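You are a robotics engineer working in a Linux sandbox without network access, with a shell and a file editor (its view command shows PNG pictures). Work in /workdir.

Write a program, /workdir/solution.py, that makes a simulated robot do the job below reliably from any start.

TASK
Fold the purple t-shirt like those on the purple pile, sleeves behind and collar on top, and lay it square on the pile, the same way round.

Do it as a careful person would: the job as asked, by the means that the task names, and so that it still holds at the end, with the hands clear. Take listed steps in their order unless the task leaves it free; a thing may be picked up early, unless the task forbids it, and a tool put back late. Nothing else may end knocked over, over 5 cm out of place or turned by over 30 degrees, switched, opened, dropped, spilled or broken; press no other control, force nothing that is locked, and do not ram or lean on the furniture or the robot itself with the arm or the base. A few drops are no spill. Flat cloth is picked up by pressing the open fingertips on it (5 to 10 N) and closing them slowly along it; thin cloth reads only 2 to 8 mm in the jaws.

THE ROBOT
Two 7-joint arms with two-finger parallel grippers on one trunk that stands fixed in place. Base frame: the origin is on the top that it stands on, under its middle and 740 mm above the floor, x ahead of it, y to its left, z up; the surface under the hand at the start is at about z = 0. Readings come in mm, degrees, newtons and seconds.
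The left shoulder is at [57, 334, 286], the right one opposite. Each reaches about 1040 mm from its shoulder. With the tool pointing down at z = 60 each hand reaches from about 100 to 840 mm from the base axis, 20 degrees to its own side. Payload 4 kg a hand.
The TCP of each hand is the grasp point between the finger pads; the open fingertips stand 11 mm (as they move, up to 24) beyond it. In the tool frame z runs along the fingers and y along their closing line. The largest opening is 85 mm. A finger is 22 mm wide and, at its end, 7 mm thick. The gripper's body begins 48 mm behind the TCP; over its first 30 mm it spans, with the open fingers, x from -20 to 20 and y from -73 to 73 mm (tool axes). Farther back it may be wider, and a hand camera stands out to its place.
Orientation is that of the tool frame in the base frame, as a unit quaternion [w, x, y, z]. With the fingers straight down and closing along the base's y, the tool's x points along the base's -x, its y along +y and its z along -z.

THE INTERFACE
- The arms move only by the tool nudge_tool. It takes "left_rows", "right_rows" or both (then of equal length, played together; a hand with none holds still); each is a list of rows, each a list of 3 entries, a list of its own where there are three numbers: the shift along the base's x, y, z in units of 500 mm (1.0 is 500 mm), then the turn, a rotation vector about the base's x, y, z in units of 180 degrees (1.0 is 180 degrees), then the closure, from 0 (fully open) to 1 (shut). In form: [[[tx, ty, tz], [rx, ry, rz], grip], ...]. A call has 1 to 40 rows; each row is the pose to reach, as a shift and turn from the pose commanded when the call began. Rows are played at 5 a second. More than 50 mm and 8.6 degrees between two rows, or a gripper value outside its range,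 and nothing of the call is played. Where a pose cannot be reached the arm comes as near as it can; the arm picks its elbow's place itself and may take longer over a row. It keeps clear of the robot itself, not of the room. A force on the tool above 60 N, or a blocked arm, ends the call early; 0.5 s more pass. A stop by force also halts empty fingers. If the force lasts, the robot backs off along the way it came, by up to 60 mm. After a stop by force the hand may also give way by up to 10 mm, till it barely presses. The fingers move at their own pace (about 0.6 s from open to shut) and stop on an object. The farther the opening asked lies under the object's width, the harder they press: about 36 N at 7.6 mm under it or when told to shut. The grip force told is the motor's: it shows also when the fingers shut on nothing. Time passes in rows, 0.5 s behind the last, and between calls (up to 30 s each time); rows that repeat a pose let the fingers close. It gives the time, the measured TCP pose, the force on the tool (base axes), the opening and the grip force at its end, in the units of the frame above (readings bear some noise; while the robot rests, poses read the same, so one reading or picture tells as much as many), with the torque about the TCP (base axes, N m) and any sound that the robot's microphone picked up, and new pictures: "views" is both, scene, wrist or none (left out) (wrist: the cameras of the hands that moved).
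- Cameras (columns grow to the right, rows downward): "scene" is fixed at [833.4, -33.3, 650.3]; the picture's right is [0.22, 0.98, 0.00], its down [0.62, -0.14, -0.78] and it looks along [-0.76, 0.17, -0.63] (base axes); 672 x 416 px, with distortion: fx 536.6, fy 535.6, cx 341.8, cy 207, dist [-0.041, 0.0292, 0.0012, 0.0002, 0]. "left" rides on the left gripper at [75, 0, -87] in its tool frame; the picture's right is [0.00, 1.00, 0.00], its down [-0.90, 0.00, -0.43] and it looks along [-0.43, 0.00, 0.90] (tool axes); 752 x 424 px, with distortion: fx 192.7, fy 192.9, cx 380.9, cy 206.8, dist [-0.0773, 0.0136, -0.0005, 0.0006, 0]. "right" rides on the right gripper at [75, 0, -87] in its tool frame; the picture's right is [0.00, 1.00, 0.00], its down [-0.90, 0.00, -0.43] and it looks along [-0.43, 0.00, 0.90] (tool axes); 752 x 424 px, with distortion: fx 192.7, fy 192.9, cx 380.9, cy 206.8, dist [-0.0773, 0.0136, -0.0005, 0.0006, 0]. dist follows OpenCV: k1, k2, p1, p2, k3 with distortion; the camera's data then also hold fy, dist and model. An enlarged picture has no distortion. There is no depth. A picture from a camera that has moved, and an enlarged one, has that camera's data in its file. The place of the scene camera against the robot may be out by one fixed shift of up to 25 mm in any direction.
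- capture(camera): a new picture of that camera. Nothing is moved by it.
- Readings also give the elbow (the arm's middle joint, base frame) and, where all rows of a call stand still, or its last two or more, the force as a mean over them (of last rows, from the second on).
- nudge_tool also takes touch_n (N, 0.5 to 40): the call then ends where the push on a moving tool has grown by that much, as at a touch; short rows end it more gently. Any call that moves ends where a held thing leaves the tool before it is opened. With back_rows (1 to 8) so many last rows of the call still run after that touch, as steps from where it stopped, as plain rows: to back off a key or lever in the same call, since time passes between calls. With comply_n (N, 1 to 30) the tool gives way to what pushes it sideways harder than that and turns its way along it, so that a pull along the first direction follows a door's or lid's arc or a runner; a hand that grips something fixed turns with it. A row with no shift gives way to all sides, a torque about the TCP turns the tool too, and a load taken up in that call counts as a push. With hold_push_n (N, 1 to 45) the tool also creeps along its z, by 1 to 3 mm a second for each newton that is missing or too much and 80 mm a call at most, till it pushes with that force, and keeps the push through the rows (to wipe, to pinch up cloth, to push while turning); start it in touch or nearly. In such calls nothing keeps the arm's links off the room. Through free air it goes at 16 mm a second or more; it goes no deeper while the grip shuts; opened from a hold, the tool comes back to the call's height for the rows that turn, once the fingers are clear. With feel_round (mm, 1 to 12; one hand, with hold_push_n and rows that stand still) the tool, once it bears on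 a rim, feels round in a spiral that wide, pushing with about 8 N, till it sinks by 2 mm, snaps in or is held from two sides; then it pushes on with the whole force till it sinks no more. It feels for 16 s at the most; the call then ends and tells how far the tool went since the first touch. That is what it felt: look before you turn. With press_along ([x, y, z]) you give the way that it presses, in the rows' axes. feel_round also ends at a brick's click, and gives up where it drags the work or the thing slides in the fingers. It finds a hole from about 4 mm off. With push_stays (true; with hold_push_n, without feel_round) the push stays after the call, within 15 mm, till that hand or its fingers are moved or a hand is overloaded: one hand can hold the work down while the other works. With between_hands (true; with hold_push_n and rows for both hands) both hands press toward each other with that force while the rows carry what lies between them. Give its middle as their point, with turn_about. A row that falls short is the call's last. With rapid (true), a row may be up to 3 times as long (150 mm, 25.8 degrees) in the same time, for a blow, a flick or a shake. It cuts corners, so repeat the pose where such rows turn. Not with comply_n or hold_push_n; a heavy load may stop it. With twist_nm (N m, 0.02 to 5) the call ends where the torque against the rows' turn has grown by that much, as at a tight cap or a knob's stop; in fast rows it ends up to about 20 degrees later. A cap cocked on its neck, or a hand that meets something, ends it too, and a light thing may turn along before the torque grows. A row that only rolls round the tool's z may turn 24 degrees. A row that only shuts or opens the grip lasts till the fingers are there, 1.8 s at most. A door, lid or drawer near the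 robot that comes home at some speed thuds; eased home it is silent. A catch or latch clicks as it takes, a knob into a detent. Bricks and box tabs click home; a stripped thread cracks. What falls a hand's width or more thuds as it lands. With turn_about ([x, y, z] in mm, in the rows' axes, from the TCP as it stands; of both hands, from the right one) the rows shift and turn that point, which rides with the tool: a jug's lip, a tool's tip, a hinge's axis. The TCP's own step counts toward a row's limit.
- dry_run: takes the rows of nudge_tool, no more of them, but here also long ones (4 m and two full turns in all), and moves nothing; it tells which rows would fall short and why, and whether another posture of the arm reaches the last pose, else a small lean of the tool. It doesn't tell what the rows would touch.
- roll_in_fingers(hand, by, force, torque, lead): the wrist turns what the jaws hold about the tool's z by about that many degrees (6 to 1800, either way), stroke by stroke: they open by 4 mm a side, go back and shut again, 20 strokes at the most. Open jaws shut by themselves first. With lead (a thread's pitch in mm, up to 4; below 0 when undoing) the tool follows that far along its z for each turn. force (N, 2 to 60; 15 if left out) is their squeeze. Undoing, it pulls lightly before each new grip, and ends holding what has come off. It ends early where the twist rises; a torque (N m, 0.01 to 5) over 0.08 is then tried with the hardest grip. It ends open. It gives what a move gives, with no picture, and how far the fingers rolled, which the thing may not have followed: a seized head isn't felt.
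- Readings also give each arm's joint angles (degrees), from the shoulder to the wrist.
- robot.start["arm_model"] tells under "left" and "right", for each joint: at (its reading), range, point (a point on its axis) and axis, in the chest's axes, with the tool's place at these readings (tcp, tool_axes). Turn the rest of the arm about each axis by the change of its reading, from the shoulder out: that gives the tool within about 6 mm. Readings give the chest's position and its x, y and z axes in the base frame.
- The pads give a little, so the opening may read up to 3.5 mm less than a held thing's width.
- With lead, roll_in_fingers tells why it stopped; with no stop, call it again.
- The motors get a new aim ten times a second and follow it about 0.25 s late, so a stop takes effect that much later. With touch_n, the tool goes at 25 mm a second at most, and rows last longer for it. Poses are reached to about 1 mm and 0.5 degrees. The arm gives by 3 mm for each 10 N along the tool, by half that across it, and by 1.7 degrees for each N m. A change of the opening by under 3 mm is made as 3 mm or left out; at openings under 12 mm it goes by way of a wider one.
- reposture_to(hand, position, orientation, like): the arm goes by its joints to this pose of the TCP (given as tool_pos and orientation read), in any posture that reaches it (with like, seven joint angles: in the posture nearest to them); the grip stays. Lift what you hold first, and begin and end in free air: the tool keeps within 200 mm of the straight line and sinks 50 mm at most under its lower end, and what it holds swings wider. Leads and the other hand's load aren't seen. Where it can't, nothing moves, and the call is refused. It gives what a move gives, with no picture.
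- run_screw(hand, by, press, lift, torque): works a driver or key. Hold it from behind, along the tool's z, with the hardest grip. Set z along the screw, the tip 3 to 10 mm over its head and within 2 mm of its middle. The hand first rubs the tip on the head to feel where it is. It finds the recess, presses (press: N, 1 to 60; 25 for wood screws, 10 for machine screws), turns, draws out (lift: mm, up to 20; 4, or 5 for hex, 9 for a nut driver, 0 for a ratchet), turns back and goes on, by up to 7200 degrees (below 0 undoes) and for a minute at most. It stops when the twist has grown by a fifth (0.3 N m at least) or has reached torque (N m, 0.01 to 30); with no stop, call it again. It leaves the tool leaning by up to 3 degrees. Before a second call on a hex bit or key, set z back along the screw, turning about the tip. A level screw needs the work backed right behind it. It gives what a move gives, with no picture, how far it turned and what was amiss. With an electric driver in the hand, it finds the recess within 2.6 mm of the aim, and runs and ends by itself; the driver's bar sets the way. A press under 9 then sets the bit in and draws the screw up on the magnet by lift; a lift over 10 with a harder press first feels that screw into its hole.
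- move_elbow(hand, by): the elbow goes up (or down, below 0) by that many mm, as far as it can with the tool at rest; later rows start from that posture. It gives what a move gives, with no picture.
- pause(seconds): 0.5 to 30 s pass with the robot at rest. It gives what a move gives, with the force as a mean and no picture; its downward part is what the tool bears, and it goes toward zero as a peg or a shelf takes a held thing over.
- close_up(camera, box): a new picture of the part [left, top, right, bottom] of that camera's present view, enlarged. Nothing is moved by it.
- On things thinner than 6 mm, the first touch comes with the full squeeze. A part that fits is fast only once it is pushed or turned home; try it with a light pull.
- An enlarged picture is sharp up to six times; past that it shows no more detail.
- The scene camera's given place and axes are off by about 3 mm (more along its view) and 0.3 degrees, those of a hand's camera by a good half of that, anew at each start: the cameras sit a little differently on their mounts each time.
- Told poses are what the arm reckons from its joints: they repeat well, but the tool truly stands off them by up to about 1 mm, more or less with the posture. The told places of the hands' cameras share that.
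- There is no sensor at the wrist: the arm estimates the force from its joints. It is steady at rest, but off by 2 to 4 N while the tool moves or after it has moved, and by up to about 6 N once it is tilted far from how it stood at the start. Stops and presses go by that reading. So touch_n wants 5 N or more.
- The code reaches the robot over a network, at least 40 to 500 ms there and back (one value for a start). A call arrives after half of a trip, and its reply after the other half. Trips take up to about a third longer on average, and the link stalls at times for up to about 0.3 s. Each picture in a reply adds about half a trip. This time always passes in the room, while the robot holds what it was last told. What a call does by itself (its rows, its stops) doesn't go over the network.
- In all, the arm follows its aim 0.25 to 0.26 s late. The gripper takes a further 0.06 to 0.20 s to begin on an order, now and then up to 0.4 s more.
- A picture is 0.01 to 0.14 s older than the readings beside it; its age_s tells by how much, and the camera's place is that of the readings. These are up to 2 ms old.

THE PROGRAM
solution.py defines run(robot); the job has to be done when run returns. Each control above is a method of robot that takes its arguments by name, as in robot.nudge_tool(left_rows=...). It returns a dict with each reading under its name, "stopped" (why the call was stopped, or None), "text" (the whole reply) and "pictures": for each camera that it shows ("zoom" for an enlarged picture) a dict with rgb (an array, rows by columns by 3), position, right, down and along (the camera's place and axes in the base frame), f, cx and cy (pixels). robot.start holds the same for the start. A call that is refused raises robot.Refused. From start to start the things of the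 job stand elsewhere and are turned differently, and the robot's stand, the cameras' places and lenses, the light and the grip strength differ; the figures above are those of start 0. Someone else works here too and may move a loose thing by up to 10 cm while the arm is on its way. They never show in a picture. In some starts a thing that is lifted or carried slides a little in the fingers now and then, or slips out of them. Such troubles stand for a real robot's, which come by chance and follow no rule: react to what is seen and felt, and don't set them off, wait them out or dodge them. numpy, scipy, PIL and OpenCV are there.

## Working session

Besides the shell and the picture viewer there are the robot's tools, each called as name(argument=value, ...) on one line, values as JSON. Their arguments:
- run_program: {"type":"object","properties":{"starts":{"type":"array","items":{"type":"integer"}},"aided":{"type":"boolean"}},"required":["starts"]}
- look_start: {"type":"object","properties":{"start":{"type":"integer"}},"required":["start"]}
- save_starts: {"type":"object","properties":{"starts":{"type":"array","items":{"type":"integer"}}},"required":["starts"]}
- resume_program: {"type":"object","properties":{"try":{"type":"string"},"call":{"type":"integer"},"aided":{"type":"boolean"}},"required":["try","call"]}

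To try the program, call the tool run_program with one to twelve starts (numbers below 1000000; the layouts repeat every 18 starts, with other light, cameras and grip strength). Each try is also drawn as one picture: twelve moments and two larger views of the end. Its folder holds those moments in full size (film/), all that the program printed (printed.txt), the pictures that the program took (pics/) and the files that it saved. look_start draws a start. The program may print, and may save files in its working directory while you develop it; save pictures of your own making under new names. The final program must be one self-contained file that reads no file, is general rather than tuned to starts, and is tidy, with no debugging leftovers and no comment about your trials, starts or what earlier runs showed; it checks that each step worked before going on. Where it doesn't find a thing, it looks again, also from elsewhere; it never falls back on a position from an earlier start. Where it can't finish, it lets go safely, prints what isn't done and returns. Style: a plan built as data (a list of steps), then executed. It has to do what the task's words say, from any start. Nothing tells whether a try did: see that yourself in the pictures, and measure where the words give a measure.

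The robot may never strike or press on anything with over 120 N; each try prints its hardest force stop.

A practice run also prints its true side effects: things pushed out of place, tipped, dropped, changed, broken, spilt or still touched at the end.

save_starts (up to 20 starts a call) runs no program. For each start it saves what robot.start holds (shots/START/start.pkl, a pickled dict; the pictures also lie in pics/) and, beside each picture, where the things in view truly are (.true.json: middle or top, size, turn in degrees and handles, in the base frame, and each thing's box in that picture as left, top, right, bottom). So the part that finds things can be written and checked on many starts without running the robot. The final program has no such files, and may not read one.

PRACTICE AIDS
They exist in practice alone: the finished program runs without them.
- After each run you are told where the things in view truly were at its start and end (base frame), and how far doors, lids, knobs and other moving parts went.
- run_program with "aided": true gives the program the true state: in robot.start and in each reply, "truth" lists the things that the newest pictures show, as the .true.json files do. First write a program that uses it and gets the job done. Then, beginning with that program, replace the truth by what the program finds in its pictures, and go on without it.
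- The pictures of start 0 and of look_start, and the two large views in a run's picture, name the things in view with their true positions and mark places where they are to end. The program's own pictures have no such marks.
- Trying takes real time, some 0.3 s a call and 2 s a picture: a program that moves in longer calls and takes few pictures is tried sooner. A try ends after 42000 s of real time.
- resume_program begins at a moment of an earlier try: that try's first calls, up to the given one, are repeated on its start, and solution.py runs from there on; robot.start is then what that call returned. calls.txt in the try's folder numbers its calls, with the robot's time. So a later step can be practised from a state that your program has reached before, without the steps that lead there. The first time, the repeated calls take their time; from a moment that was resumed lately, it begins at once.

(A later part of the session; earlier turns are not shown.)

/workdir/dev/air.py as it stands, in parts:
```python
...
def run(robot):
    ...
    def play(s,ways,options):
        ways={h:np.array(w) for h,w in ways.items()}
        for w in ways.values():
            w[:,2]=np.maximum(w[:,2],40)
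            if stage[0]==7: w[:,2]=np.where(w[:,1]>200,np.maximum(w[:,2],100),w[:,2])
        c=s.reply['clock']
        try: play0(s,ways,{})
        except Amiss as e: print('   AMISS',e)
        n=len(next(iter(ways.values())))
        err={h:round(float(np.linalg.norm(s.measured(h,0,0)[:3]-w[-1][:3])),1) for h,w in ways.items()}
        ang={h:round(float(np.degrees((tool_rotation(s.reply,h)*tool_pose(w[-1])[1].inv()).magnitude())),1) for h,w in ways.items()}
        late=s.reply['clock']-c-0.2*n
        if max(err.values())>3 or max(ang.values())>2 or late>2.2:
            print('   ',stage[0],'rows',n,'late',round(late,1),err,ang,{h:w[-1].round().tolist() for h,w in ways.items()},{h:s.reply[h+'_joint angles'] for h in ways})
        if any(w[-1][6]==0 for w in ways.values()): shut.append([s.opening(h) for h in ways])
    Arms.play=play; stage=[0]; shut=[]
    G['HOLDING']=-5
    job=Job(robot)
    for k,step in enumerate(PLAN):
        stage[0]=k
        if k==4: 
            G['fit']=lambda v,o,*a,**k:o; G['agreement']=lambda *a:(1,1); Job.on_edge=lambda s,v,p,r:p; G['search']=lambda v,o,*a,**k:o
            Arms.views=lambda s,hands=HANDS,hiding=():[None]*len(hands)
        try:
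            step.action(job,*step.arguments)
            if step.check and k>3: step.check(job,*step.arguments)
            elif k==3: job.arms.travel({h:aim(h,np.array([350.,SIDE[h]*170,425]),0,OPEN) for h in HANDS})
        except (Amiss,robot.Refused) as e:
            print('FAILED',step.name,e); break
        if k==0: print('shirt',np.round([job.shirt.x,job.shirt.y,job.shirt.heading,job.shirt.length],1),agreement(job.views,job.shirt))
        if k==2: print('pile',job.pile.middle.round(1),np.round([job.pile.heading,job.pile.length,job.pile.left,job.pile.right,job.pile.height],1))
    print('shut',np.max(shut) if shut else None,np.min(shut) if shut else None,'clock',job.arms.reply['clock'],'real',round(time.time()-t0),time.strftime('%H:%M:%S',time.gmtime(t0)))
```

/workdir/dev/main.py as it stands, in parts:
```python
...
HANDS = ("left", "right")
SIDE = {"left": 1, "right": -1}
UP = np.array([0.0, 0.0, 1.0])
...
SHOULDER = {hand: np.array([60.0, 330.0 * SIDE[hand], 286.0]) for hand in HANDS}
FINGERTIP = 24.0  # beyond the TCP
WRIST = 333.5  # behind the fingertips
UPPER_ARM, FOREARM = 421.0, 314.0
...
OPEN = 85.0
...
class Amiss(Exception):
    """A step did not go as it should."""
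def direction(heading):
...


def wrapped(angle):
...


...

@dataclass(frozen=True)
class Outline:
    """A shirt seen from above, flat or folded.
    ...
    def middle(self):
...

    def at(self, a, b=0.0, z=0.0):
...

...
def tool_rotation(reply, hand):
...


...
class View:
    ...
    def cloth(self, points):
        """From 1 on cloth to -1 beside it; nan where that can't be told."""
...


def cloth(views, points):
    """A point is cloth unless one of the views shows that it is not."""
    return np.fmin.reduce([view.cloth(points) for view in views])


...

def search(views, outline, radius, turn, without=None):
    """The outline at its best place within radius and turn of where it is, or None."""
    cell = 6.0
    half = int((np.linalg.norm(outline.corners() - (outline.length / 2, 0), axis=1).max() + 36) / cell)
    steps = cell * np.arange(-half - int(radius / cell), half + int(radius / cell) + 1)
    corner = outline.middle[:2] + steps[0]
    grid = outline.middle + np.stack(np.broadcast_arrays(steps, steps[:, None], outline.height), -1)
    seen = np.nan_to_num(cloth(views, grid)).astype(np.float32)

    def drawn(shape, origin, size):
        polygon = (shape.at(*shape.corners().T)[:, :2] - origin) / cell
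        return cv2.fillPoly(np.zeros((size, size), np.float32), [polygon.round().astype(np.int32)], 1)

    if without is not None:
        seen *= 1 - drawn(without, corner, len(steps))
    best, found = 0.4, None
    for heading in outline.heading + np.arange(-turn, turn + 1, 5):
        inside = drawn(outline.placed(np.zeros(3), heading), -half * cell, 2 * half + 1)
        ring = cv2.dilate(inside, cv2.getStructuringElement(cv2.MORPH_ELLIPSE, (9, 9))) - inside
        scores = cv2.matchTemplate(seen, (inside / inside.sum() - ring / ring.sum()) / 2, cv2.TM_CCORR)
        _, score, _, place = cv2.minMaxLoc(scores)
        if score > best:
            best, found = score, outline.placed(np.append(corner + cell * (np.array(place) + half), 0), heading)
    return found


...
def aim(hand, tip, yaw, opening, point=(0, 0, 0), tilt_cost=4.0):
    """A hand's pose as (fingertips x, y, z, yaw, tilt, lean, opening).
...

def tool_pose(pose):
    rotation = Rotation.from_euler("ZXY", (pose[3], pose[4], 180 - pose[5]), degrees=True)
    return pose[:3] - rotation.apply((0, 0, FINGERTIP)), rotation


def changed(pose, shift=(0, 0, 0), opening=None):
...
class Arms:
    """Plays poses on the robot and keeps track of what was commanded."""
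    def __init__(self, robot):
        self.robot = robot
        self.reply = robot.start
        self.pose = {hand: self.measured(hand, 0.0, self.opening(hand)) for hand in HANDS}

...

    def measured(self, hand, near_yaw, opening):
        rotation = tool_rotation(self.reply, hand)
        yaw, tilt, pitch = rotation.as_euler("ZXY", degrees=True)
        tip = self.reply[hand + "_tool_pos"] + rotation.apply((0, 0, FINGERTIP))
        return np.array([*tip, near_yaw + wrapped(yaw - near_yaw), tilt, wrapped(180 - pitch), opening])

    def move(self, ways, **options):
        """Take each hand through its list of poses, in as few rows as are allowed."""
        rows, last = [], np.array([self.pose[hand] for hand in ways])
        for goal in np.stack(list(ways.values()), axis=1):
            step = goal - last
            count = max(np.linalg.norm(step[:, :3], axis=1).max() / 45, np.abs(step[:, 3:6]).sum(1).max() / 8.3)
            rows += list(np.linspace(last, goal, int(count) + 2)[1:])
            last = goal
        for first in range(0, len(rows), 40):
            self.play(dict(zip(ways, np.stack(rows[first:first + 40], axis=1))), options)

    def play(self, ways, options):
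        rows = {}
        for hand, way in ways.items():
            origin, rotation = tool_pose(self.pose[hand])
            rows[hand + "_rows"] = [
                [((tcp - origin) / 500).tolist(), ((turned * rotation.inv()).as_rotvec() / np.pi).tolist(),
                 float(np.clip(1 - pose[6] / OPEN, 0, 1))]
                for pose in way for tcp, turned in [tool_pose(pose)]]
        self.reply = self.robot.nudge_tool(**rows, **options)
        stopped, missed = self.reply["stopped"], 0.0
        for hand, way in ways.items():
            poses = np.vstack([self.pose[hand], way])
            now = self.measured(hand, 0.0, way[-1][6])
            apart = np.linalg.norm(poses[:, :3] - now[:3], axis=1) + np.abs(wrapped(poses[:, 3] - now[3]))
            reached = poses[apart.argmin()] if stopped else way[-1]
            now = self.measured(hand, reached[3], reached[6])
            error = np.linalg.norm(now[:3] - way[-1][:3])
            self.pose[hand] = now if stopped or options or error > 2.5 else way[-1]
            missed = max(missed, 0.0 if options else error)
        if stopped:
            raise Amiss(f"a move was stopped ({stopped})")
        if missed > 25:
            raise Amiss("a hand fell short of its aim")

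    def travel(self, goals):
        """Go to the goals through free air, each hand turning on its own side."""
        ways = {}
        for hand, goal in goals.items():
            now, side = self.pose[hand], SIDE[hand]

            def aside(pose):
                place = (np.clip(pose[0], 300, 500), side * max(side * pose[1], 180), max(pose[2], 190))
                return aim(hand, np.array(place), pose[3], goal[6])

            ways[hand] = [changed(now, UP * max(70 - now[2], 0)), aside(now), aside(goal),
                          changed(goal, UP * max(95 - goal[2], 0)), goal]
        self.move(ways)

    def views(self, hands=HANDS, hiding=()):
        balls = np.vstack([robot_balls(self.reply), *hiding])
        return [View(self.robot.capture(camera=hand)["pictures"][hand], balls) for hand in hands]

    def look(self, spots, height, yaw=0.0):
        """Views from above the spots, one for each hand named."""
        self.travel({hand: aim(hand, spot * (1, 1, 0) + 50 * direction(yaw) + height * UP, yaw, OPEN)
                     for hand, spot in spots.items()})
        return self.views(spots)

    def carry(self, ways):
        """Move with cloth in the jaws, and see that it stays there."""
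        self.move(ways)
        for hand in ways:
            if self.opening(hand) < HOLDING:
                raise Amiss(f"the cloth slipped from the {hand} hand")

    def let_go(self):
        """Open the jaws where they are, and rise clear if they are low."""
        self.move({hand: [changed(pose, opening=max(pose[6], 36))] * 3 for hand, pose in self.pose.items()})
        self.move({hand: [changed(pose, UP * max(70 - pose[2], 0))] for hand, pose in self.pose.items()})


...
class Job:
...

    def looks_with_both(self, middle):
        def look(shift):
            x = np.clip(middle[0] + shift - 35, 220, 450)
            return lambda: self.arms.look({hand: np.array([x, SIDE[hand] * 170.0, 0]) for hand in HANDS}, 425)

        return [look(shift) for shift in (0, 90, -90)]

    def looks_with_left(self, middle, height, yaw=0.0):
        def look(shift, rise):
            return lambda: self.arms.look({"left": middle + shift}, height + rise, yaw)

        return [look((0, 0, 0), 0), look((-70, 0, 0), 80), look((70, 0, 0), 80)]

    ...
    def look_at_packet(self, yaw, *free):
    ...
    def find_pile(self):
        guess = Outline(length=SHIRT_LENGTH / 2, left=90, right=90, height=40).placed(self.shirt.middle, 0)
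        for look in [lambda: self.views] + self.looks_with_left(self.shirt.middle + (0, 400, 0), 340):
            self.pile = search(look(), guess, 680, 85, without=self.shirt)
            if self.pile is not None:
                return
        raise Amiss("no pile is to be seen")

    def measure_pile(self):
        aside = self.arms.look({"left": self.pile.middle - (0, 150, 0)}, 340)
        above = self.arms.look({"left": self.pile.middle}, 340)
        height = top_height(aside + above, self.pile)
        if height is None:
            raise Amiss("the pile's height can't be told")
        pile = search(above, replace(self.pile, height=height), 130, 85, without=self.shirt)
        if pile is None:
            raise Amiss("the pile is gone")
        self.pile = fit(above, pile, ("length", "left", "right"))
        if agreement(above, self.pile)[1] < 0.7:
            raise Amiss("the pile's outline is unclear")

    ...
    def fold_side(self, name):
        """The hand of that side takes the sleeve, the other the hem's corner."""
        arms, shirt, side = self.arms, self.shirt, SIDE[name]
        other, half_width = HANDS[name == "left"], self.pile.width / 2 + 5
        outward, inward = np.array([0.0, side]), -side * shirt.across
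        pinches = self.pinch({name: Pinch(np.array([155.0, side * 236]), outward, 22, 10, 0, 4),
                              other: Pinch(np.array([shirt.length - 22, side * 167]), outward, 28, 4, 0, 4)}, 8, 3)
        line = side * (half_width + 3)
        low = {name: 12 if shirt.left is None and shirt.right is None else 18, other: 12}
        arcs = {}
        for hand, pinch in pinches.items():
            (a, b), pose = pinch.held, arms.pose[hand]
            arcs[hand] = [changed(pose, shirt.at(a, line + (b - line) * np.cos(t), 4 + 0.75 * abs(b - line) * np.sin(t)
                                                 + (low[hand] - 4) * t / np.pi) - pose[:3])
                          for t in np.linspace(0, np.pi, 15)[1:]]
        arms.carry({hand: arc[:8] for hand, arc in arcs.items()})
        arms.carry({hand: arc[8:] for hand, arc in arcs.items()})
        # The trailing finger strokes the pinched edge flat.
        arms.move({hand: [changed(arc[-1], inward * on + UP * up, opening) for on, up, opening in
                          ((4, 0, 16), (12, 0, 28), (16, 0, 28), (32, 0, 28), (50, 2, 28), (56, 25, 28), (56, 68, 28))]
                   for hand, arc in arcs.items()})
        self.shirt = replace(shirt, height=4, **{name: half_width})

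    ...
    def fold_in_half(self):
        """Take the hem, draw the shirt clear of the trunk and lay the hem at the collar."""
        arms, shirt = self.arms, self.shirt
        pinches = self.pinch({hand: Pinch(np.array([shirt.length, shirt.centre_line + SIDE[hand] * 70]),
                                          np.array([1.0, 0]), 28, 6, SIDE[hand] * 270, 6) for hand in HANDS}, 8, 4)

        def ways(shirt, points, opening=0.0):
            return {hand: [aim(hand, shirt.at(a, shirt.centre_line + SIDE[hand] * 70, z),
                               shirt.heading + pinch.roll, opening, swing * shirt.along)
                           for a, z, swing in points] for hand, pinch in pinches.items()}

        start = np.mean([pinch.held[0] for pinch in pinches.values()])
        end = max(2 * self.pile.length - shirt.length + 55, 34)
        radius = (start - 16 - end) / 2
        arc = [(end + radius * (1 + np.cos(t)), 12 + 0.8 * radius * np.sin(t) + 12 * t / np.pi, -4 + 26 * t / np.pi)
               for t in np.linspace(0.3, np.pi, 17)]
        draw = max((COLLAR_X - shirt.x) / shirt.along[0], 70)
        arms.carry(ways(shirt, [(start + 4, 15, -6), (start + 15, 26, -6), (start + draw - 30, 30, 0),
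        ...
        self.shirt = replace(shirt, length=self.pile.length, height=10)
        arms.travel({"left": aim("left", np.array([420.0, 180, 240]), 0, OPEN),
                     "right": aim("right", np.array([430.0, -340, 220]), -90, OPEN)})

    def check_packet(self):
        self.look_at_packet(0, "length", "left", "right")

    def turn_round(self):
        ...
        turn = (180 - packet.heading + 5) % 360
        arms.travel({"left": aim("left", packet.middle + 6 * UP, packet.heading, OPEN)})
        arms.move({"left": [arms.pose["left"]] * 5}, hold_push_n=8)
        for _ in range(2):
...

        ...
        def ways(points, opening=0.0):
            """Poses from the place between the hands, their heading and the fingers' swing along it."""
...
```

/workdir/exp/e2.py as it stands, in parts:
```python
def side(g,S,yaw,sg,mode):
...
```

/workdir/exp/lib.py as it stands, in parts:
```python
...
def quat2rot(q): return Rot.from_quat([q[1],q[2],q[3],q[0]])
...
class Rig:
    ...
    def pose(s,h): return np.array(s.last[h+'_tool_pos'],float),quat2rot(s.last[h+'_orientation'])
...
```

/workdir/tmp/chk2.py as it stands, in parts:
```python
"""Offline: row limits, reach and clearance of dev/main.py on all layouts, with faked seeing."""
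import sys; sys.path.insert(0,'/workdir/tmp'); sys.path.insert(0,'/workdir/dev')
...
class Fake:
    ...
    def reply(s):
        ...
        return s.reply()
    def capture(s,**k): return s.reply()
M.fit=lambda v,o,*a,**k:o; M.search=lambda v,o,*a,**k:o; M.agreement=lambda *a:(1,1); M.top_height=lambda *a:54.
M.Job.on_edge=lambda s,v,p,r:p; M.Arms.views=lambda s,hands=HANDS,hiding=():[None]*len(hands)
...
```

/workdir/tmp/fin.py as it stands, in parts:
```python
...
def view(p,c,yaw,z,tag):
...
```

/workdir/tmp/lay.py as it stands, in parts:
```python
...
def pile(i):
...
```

View /workdir/tmp/m.png

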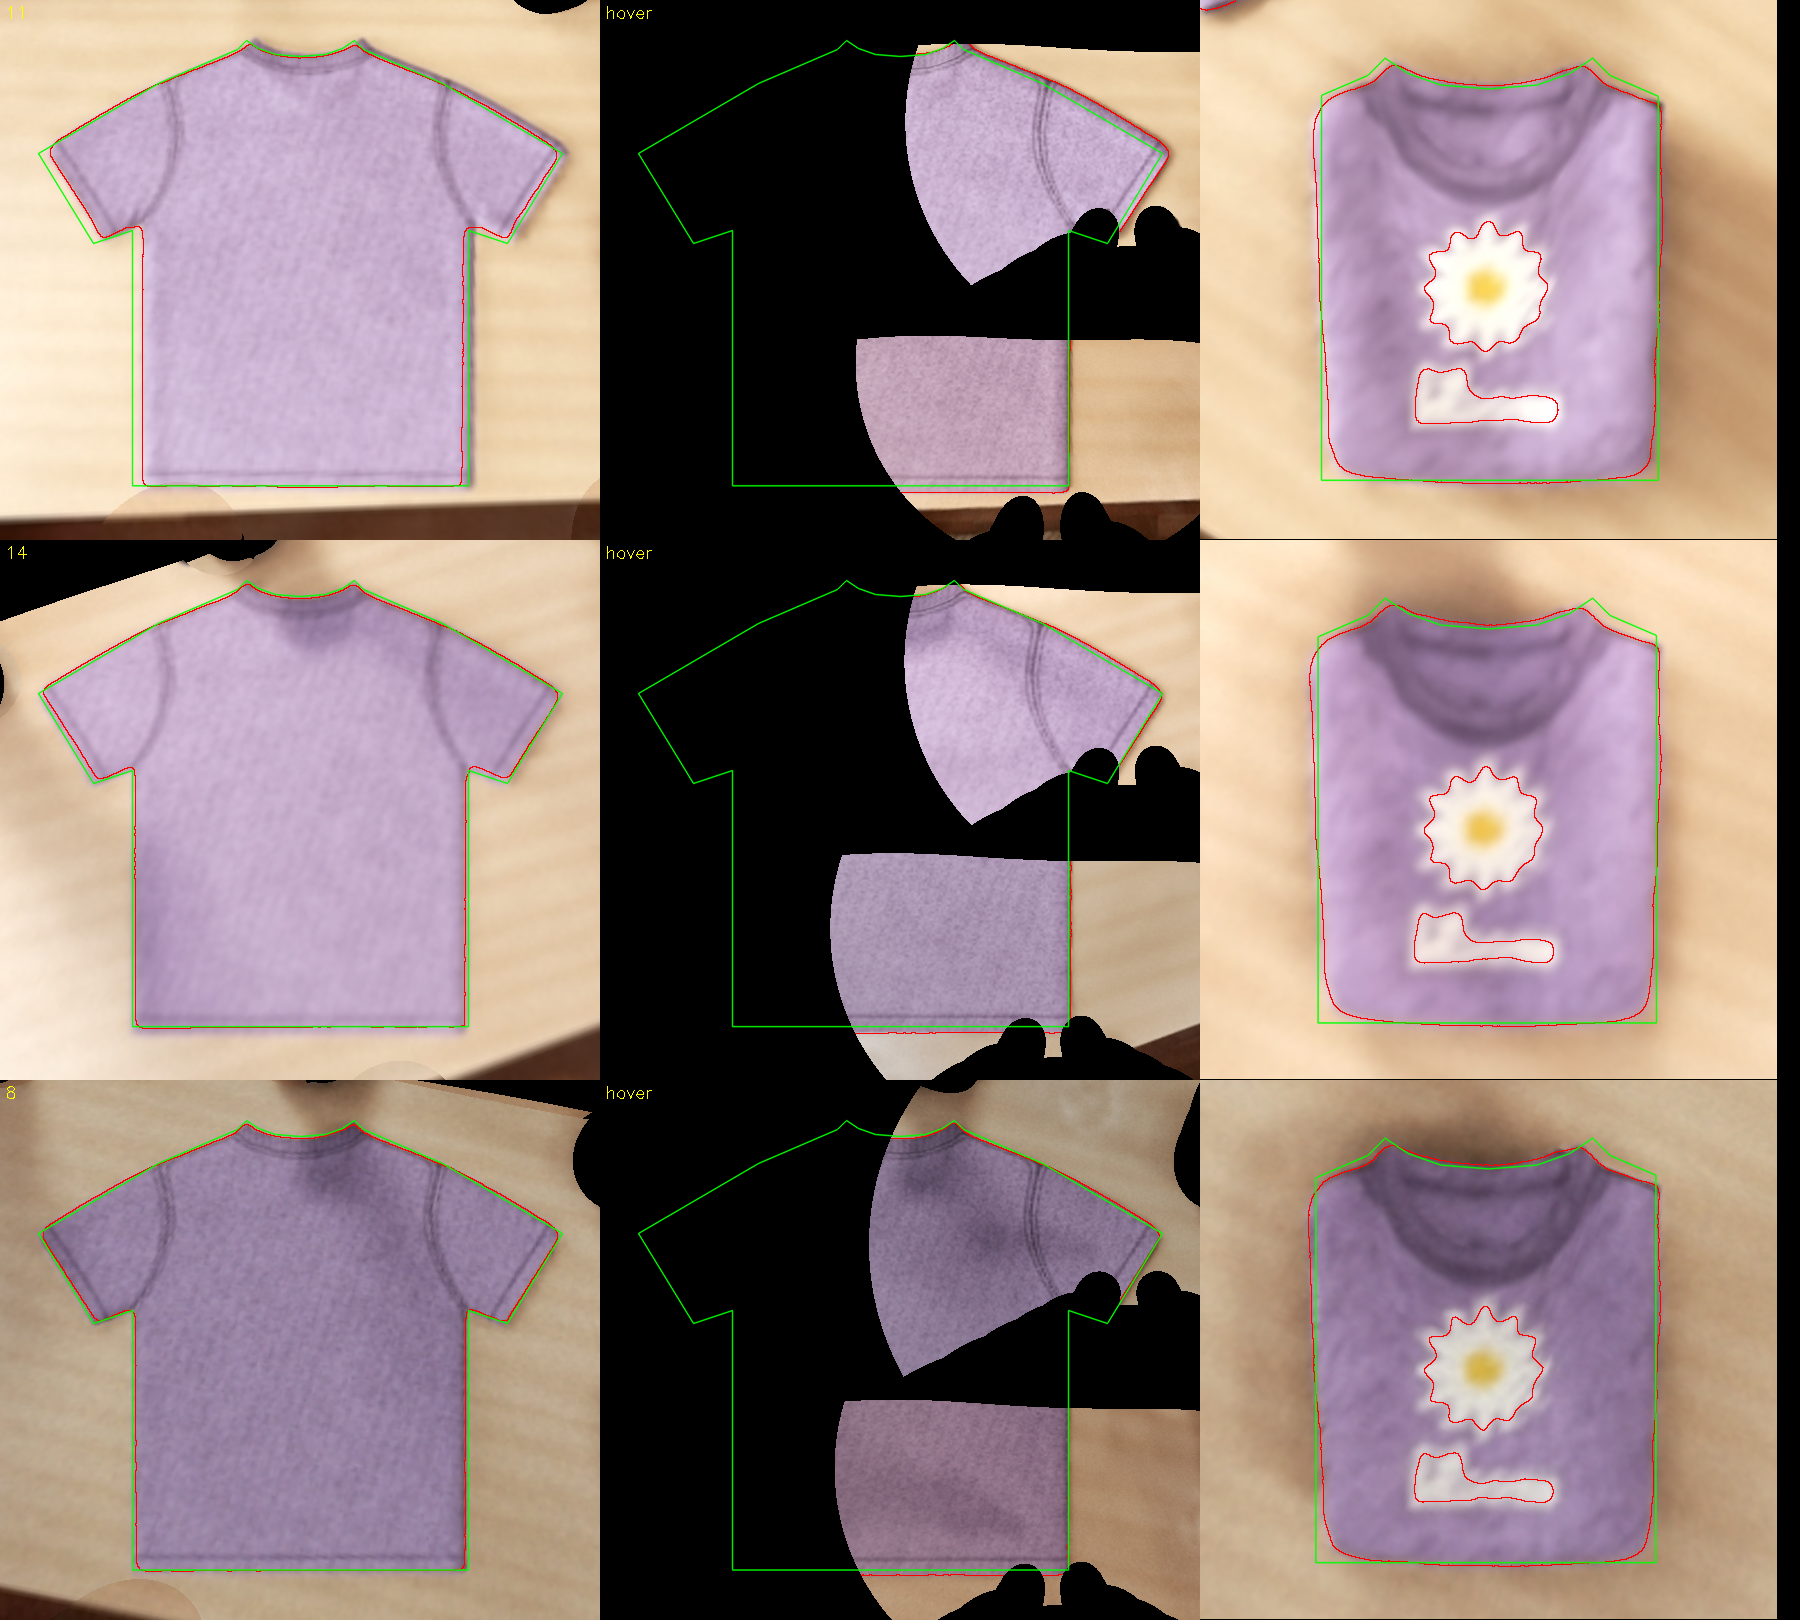

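```bash
cd /workdir; python3 - <<'E'
s=open('dev/main.py').read()
def sub(a,b,new):
    global s
    i=s.index(a); j=s.index(b,i); s=s[:i]+new+s[j:]
def rep(a,b,n=1):
    global s
    assert s.count(a)>=1,a
    s=s.replace(a,b)
sub("def cloth(views, points):","def search(",'''def mean_of_known(values):
    """The mean along the first axis, leaving out nan."""
    count = np.isfinite(values).sum(0)
    return np.where(count > 0, np.nansum(values, 0) / np.maximum(count, 1), np.nan)


def edge_offsets(views, outline, points, normals, reach):
    """How far the cloth's edge lies beyond each (a, b) point along its normal; nan if unseen."""
    steps = np.arange(-reach, reach + 1.0)
    lines = points[:, None] + normals[:, None] * steps[:, None]
    seen = np.array([view.cloth(outline.at(lines[..., 0], lines[..., 1], outline.height)) for view in views])
    last = np.nancumsum(seen, axis=-1).argmax(-1)
    around = np.clip(last[..., None] + np.arange(-3, 5), 0, len(steps) - 1)
    clear = np.isfinite(np.take_along_axis(seen, around, -1)).all(-1)
    return mean_of_known(np.where(clear, steps[last] + 0.5, np.nan))


''')
rep("seen = np.nan_to_num(cloth(views, grid)).astype(np.float32)","seen = np.nan_to_num(mean_of_known([view.cloth(grid) for view in views])).astype(np.float32)")
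rep("def tool_pose(pose):",'''def inward_bearing(hand, place):
    """How far the place lies toward the other arm, seen from the hand's shoulder."""
    x, y, _ = place - SHOULDER[hand]
    return -SIDE[hand] * np.degrees(np.arctan2(y, x))


def elbow_up(hand, pose):
    """Joint angles for an upright hand, with the elbow on top and the wrist wound for its yaw."""
    arm = pose[:3] + WRIST * UP - SHOULDER[hand]
    span, bearing = np.linalg.norm(arm), inward_bearing(hand, pose[:3])
    shoulder, elbow = np.degrees(np.arccos(np.clip(
        [(UPPER_ARM ** 2 + span ** 2 - FOREARM ** 2) / (2 * UPPER_ARM * span),
         (span ** 2 - UPPER_ARM ** 2 - FOREARM ** 2) / (2 * UPPER_ARM * FOREARM)], -1, 1)))
    raised = np.degrees(np.arccos(arm[2] / span)) - shoulder
    return [bearing, raised, 0.0, elbow, 0.0, 180 - raised - elbow, 180 - bearing - SIDE[hand] * pose[3]]


def tool_pose(pose):''')
rep("self.measured(hand, 0.0, self.opening(hand))","self.measured(hand)")
sub("    def measured(self","    def move(self",'''    def measured(self, hand):
        rotation = tool_rotation(self.reply, hand)
        yaw, tilt, pitch = rotation.as_euler("ZXY", degrees=True)
        tip = self.reply[hand + "_tool_pos"] + rotation.apply((0, 0, FINGERTIP))
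        wound = SIDE[hand] * (180 - inward_bearing(hand, tip) - self.reply[hand + "_joint angles"][6])
        opening = self.opening(hand) if self.opening(hand) > 14 else 0.0
        return np.array([*tip, wound + wrapped(yaw - wound), tilt, wrapped(180 - pitch), opening])

''')
sub("        stopped, missed = self.reply","    def views(self",'''        stopped, missed = self.reply["stopped"], 0.0
        for hand, way in ways.items():
            now = self.measured(hand)
            error = np.linalg.norm(now[:3] - way[-1][:3])
            self.pose[hand] = now if stopped else changed(now, opening=way[-1][6]) if options or error > 2.5 else way[-1]
            missed = max(missed, 0.0 if options else error)
        if stopped:
            raise Amiss(f"a move was stopped ({stopped})")
        if missed > 25:
            raise Amiss("a hand fell short of its aim")

    def reposture(self, hand, pose):
        tcp, rotation = tool_pose(pose)
        try:
            self.reply = self.robot.reposture_to(hand=hand, position=tcp.tolist(), like=elbow_up(hand, pose),
                                                 orientation=np.roll(rotation.as_quat(), 1).tolist())
        except self.robot.Refused:
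            self.move({hand: [pose]})
        self.pose[hand] = changed(self.measured(hand), opening=self.pose[hand][6])

    def travel(self, goals):
        """Go to the goals through free air. Each arm first takes a plain posture on its own side."""
        def aside(hand, pose):
            place = (np.clip(pose[0], 360, 500), SIDE[hand] * max(SIDE[hand] * pose[1], 190), np.clip(pose[2], 190, 280))
            return aim(hand, np.array(place), pose[3], goals[hand][6])

        self.move({hand: [risen(self.pose[hand], 70), aside(hand, self.pose[hand])] for hand in goals})
        for hand, goal in goals.items():
            self.reposture(hand, aside(hand, goal))
        self.move({hand: [risen(goal, 95), goal] for hand, goal in goals.items()})

''')
rep("@dataclass(frozen=True)\nclass Pinch:",'''def risen(pose, height):
    return changed(pose, UP * max(height - pose[2], 0))


@dataclass(frozen=True)
class Pinch:''')
rep("[changed(pose, UP * max(70 - pose[2], 0))]","[risen(pose, 70)]")
sub("    def look(self, spots","    def carry(",'''    def look(self, spots, height, roll):
        """Views from above the spots, one for each hand named. At roll 180 the cameras stand ahead."""
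        self.travel({hand: aim(hand, spot * (1, 1, 0) + 50 * direction(yaw) + height * UP, yaw, OPEN)
                     for hand, spot in spots.items() for yaw in [SIDE[hand] * roll]})
        return self.views(spots)

''')
sub("    def looks_with_both","    def looks_with_left",'''    def looks_with_both(self, middle):
        def look(shift):
            x = np.clip(middle[0] + shift + 20, 300, 480)
            return lambda: self.arms.look({hand: np.array([x, SIDE[hand] * 140.0, 0]) for hand in HANDS}, 400, 180)

        return [look(shift) for shift in (0, 90, -90)]

''')
rep("def looks_with_left(self, middle, height, yaw=0.0):","def looks_with_left(self, middle, height, yaw):")
rep("self.looks_with_left(self.shirt.middle + (0, 400, 0), 340)","self.looks_with_left(self.shirt.middle + (0, 400, 0), 340, 120)")
rep('self.pile.middle - (0, 150, 0)}, 340)','self.pile.middle - (0, 150, 0)}, 300, 120)')
rep('{"left": self.pile.middle}, 340)','{"left": self.pile.middle}, 300, 120)')
rep("outward, 22, 10, 0, 4)","outward, 22, 12, side * 180, 4)")
rep("outward, 28, 4, 0, 4)","outward, 27, 7, -side * 180, 4)")
rep("self.pile.width / 2 + 5","self.pile.width / 2 + 7")
rep('''arms.travel({"left": aim("left", np.array([420.0, 180, 240]), 0, OPEN),''','''arms.travel({"left": aim("left", np.array([420.0, 190, 240]), 180, OPEN),''')
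rep('self.look_at_packet(0, "length"','self.look_at_packet(180, "length"')
open('dev/main.py','w').write(s)

s=open('tmp/chk2.py').read()
rep("    def capture(s,**k)","""    def reposture_to(s,hand,position,orientation,like):
        s.cmd[hand]=(np.array(position),quat2rot(orientation)); s.t+=2; s.n+=1
        if abs(like[6])>160: print('q7',like)
        return s.reply()
    def capture(s,**k)""")
rep("M.fit=lambda","""def measured(s,h,m0=M.Arms.measured):
    p=m0(s,h); y=s.goal.get(h,0) if hasattr(s,'goal') else 0; p[3]=y+M.wrapped(p[3]-y); return p
def repost(s,h,pose,r0=M.Arms.reposture):
    s.goal=dict(getattr(s,'goal',{}),**{h:pose[3]}); r0(s,h,pose)
def play(s,ways,o,p0=M.Arms.play):
    s.goal=dict(getattr(s,'goal',{}),**{h:w[-1][3] for h,w in ways.items()}); p0(s,ways,o)
M.Arms.measured=measured; M.Arms.reposture=repost; M.Arms.play=play
M.fit=lambda""")
open('tmp/chk2.py','w').write(s)
s=open('dev/air.py').read()
rep("s.measured(h,0,0)","s.measured(h)")
rep("aim(h,np.array([350.,SIDE[h]*170,425]),0,OPEN)","aim(h,np.array([330.,SIDE[h]*140,400]),SIDE[h]*180,OPEN)")
rep("    Arms.play=play;","""    rep0=robot.reposture_to
    def reposture(s,hand,pose,r0=Arms.reposture):
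        c=s.reply['clock']; q0=s.reply[hand+'_joint angles']; r0(s,hand,pose); q=s.reply[hand+'_joint angles']; d=np.abs(np.array(q)-elbow_up(hand,pose)).max()
        if d>25 or s.reply['stopped'] or s.reply['clock']-c>6 or stage[0]==0: print('   repost',stage[0],hand,round(s.reply['clock']-c,1),q0,'->',q,np.round(elbow_up(hand,pose)),s.reply['stopped'])
    Arms.reposture=reposture
    Arms.play=play;""")
rep("or late>2.2:","or late>3 or max(abs(s.reply[h+'_joint angles'][k]) for h in ways for k in (0,2,4,6))>165:")
rep("np.round([job.shirt.x,job.shirt.y,job.shirt.heading,job.shirt.length],1)","np.round([job.shirt.x,job.shirt.y,job.shirt.heading,job.shirt.length],1).tolist()")
open('dev/air.py','w').write(s)
E
(python3 tmp/chk2.py 0 1 2 3 4 5 6 7 8 > tmp/o1 2>&1 &  python3 tmp/chk2.py 9 10 11 12 13 14 15 16 17 > tmp/o2 2>&1; wait); cat tmp/o1 tmp/o2
```

```text
0 81 156 [184, 59, 108, 49, 208, 44]
1 81 157 [184, 73, 91, 50, 167, 44]
q7 [np.float64(21.566712721048805), np.float64(15.884111511108458), 0.0, np.float64(106.33786644247134), 0.0, np.float64(57.77802204642019), np.float64(165.34451439797587)]
2 81 157 [184, 84, 81, 49, 208, 44]
q7 [np.float64(21.560166492161365), np.float64(15.897324316103301), 0.0, np.float64(106.31892029256589), 0.0, np.float64(57.783755391330814), np.float64(164.818019796928)]
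3 81 158 [184, 81, 57, 49, 197, 44]
4 81 159 [153, 76, 105, 49, 202, 36]
5 81 158 [156, 79, 82, 50, 195, 13]
q7 [np.float64(21.529584232246993), np.float64(15.959154460448339), 0.0, np.float64(106.23020371461654), 0.0, np.float64(57.81064182493513), np.float64(161.22125056363421)]
6 81 159 [134, 80, 80, 50, 198, 32]
q7 [np.float64(21.625204426149185), np.float64(15.766397366233527), 0.0, np.float64(106.50647031719866), 0.0, np.float64(57.72713231656782), np.float64(168.9100527825076)]
7 81 157 [184, 108, 65, 50, 208, 44]
8 81 157 [184, 12, 110, 49, 208, 44]
q7 [np.float64(21.73430700278172), np.float64(15.548469821465893), 0.0, np.float64(106.81771162554477), 0.0, np.float64(57.63381855298934), np.float64(173.38521847046968)]
9 81 158 [184, 119, 11, 49, 197, 44]
10 81 157 [184, 65, 80, 49, 208, 44]
q7 [np.float64(21.526531118954626), np.float64(15.965336509880629), 0.0, np.float64(106.22132828897402), 0.0, np.float64(57.813335201145364), np.float64(160.53728860950233)]
11 81 156 [184, 72, 80, 38, 208, 44]
12 81 158 [122, 80, 82, 49, 186, 40]
13 81 157 [172, 19, 114, 49, 192, 44]
q7 [np.float64(21.90053777094059), np.float64(15.220464322544153), 0.0, np.float64(107.28395291130784), 0.0, np.float64(57.495582766148004), np.float64(178.27340717761632)]
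14 81 161 [116, 133, (-27, 31, 2, [467.0, -173.0, 53.0], [238.0, -27.0, 88.0]), 49, 121, 42]
q7 [np.float64(21.525330643336638), np.float64(15.967767741343607), 0.0, np.float64(106.21783756958568), 0.0, np.float64(57.81439468907071), np.float64(160.1947464036082)]
15 81 157 [184, 80, 80, 49, 208, 44]
16 81 156 [184, 53, 101, 49, 208, 44]
17 81 158 [175, 70, 81, 38, 145, 44]
```

```bash
cd /workdir; sed -i 's/packet.middle + 6 \* UP, packet.heading, OPEN/packet.middle + 6 * UP, packet.heading + 30, OPEN/' dev/main.py; cat dev/main.py dev/air.py > solution.py; python3 tmp/chk2.py 14
```

```text
14 81 161 [116, 133, (-27, 31, 2, [467.0, -173.0, 53.0], [238.0, -27.0, 88.0]), 49, 121, 42]
```

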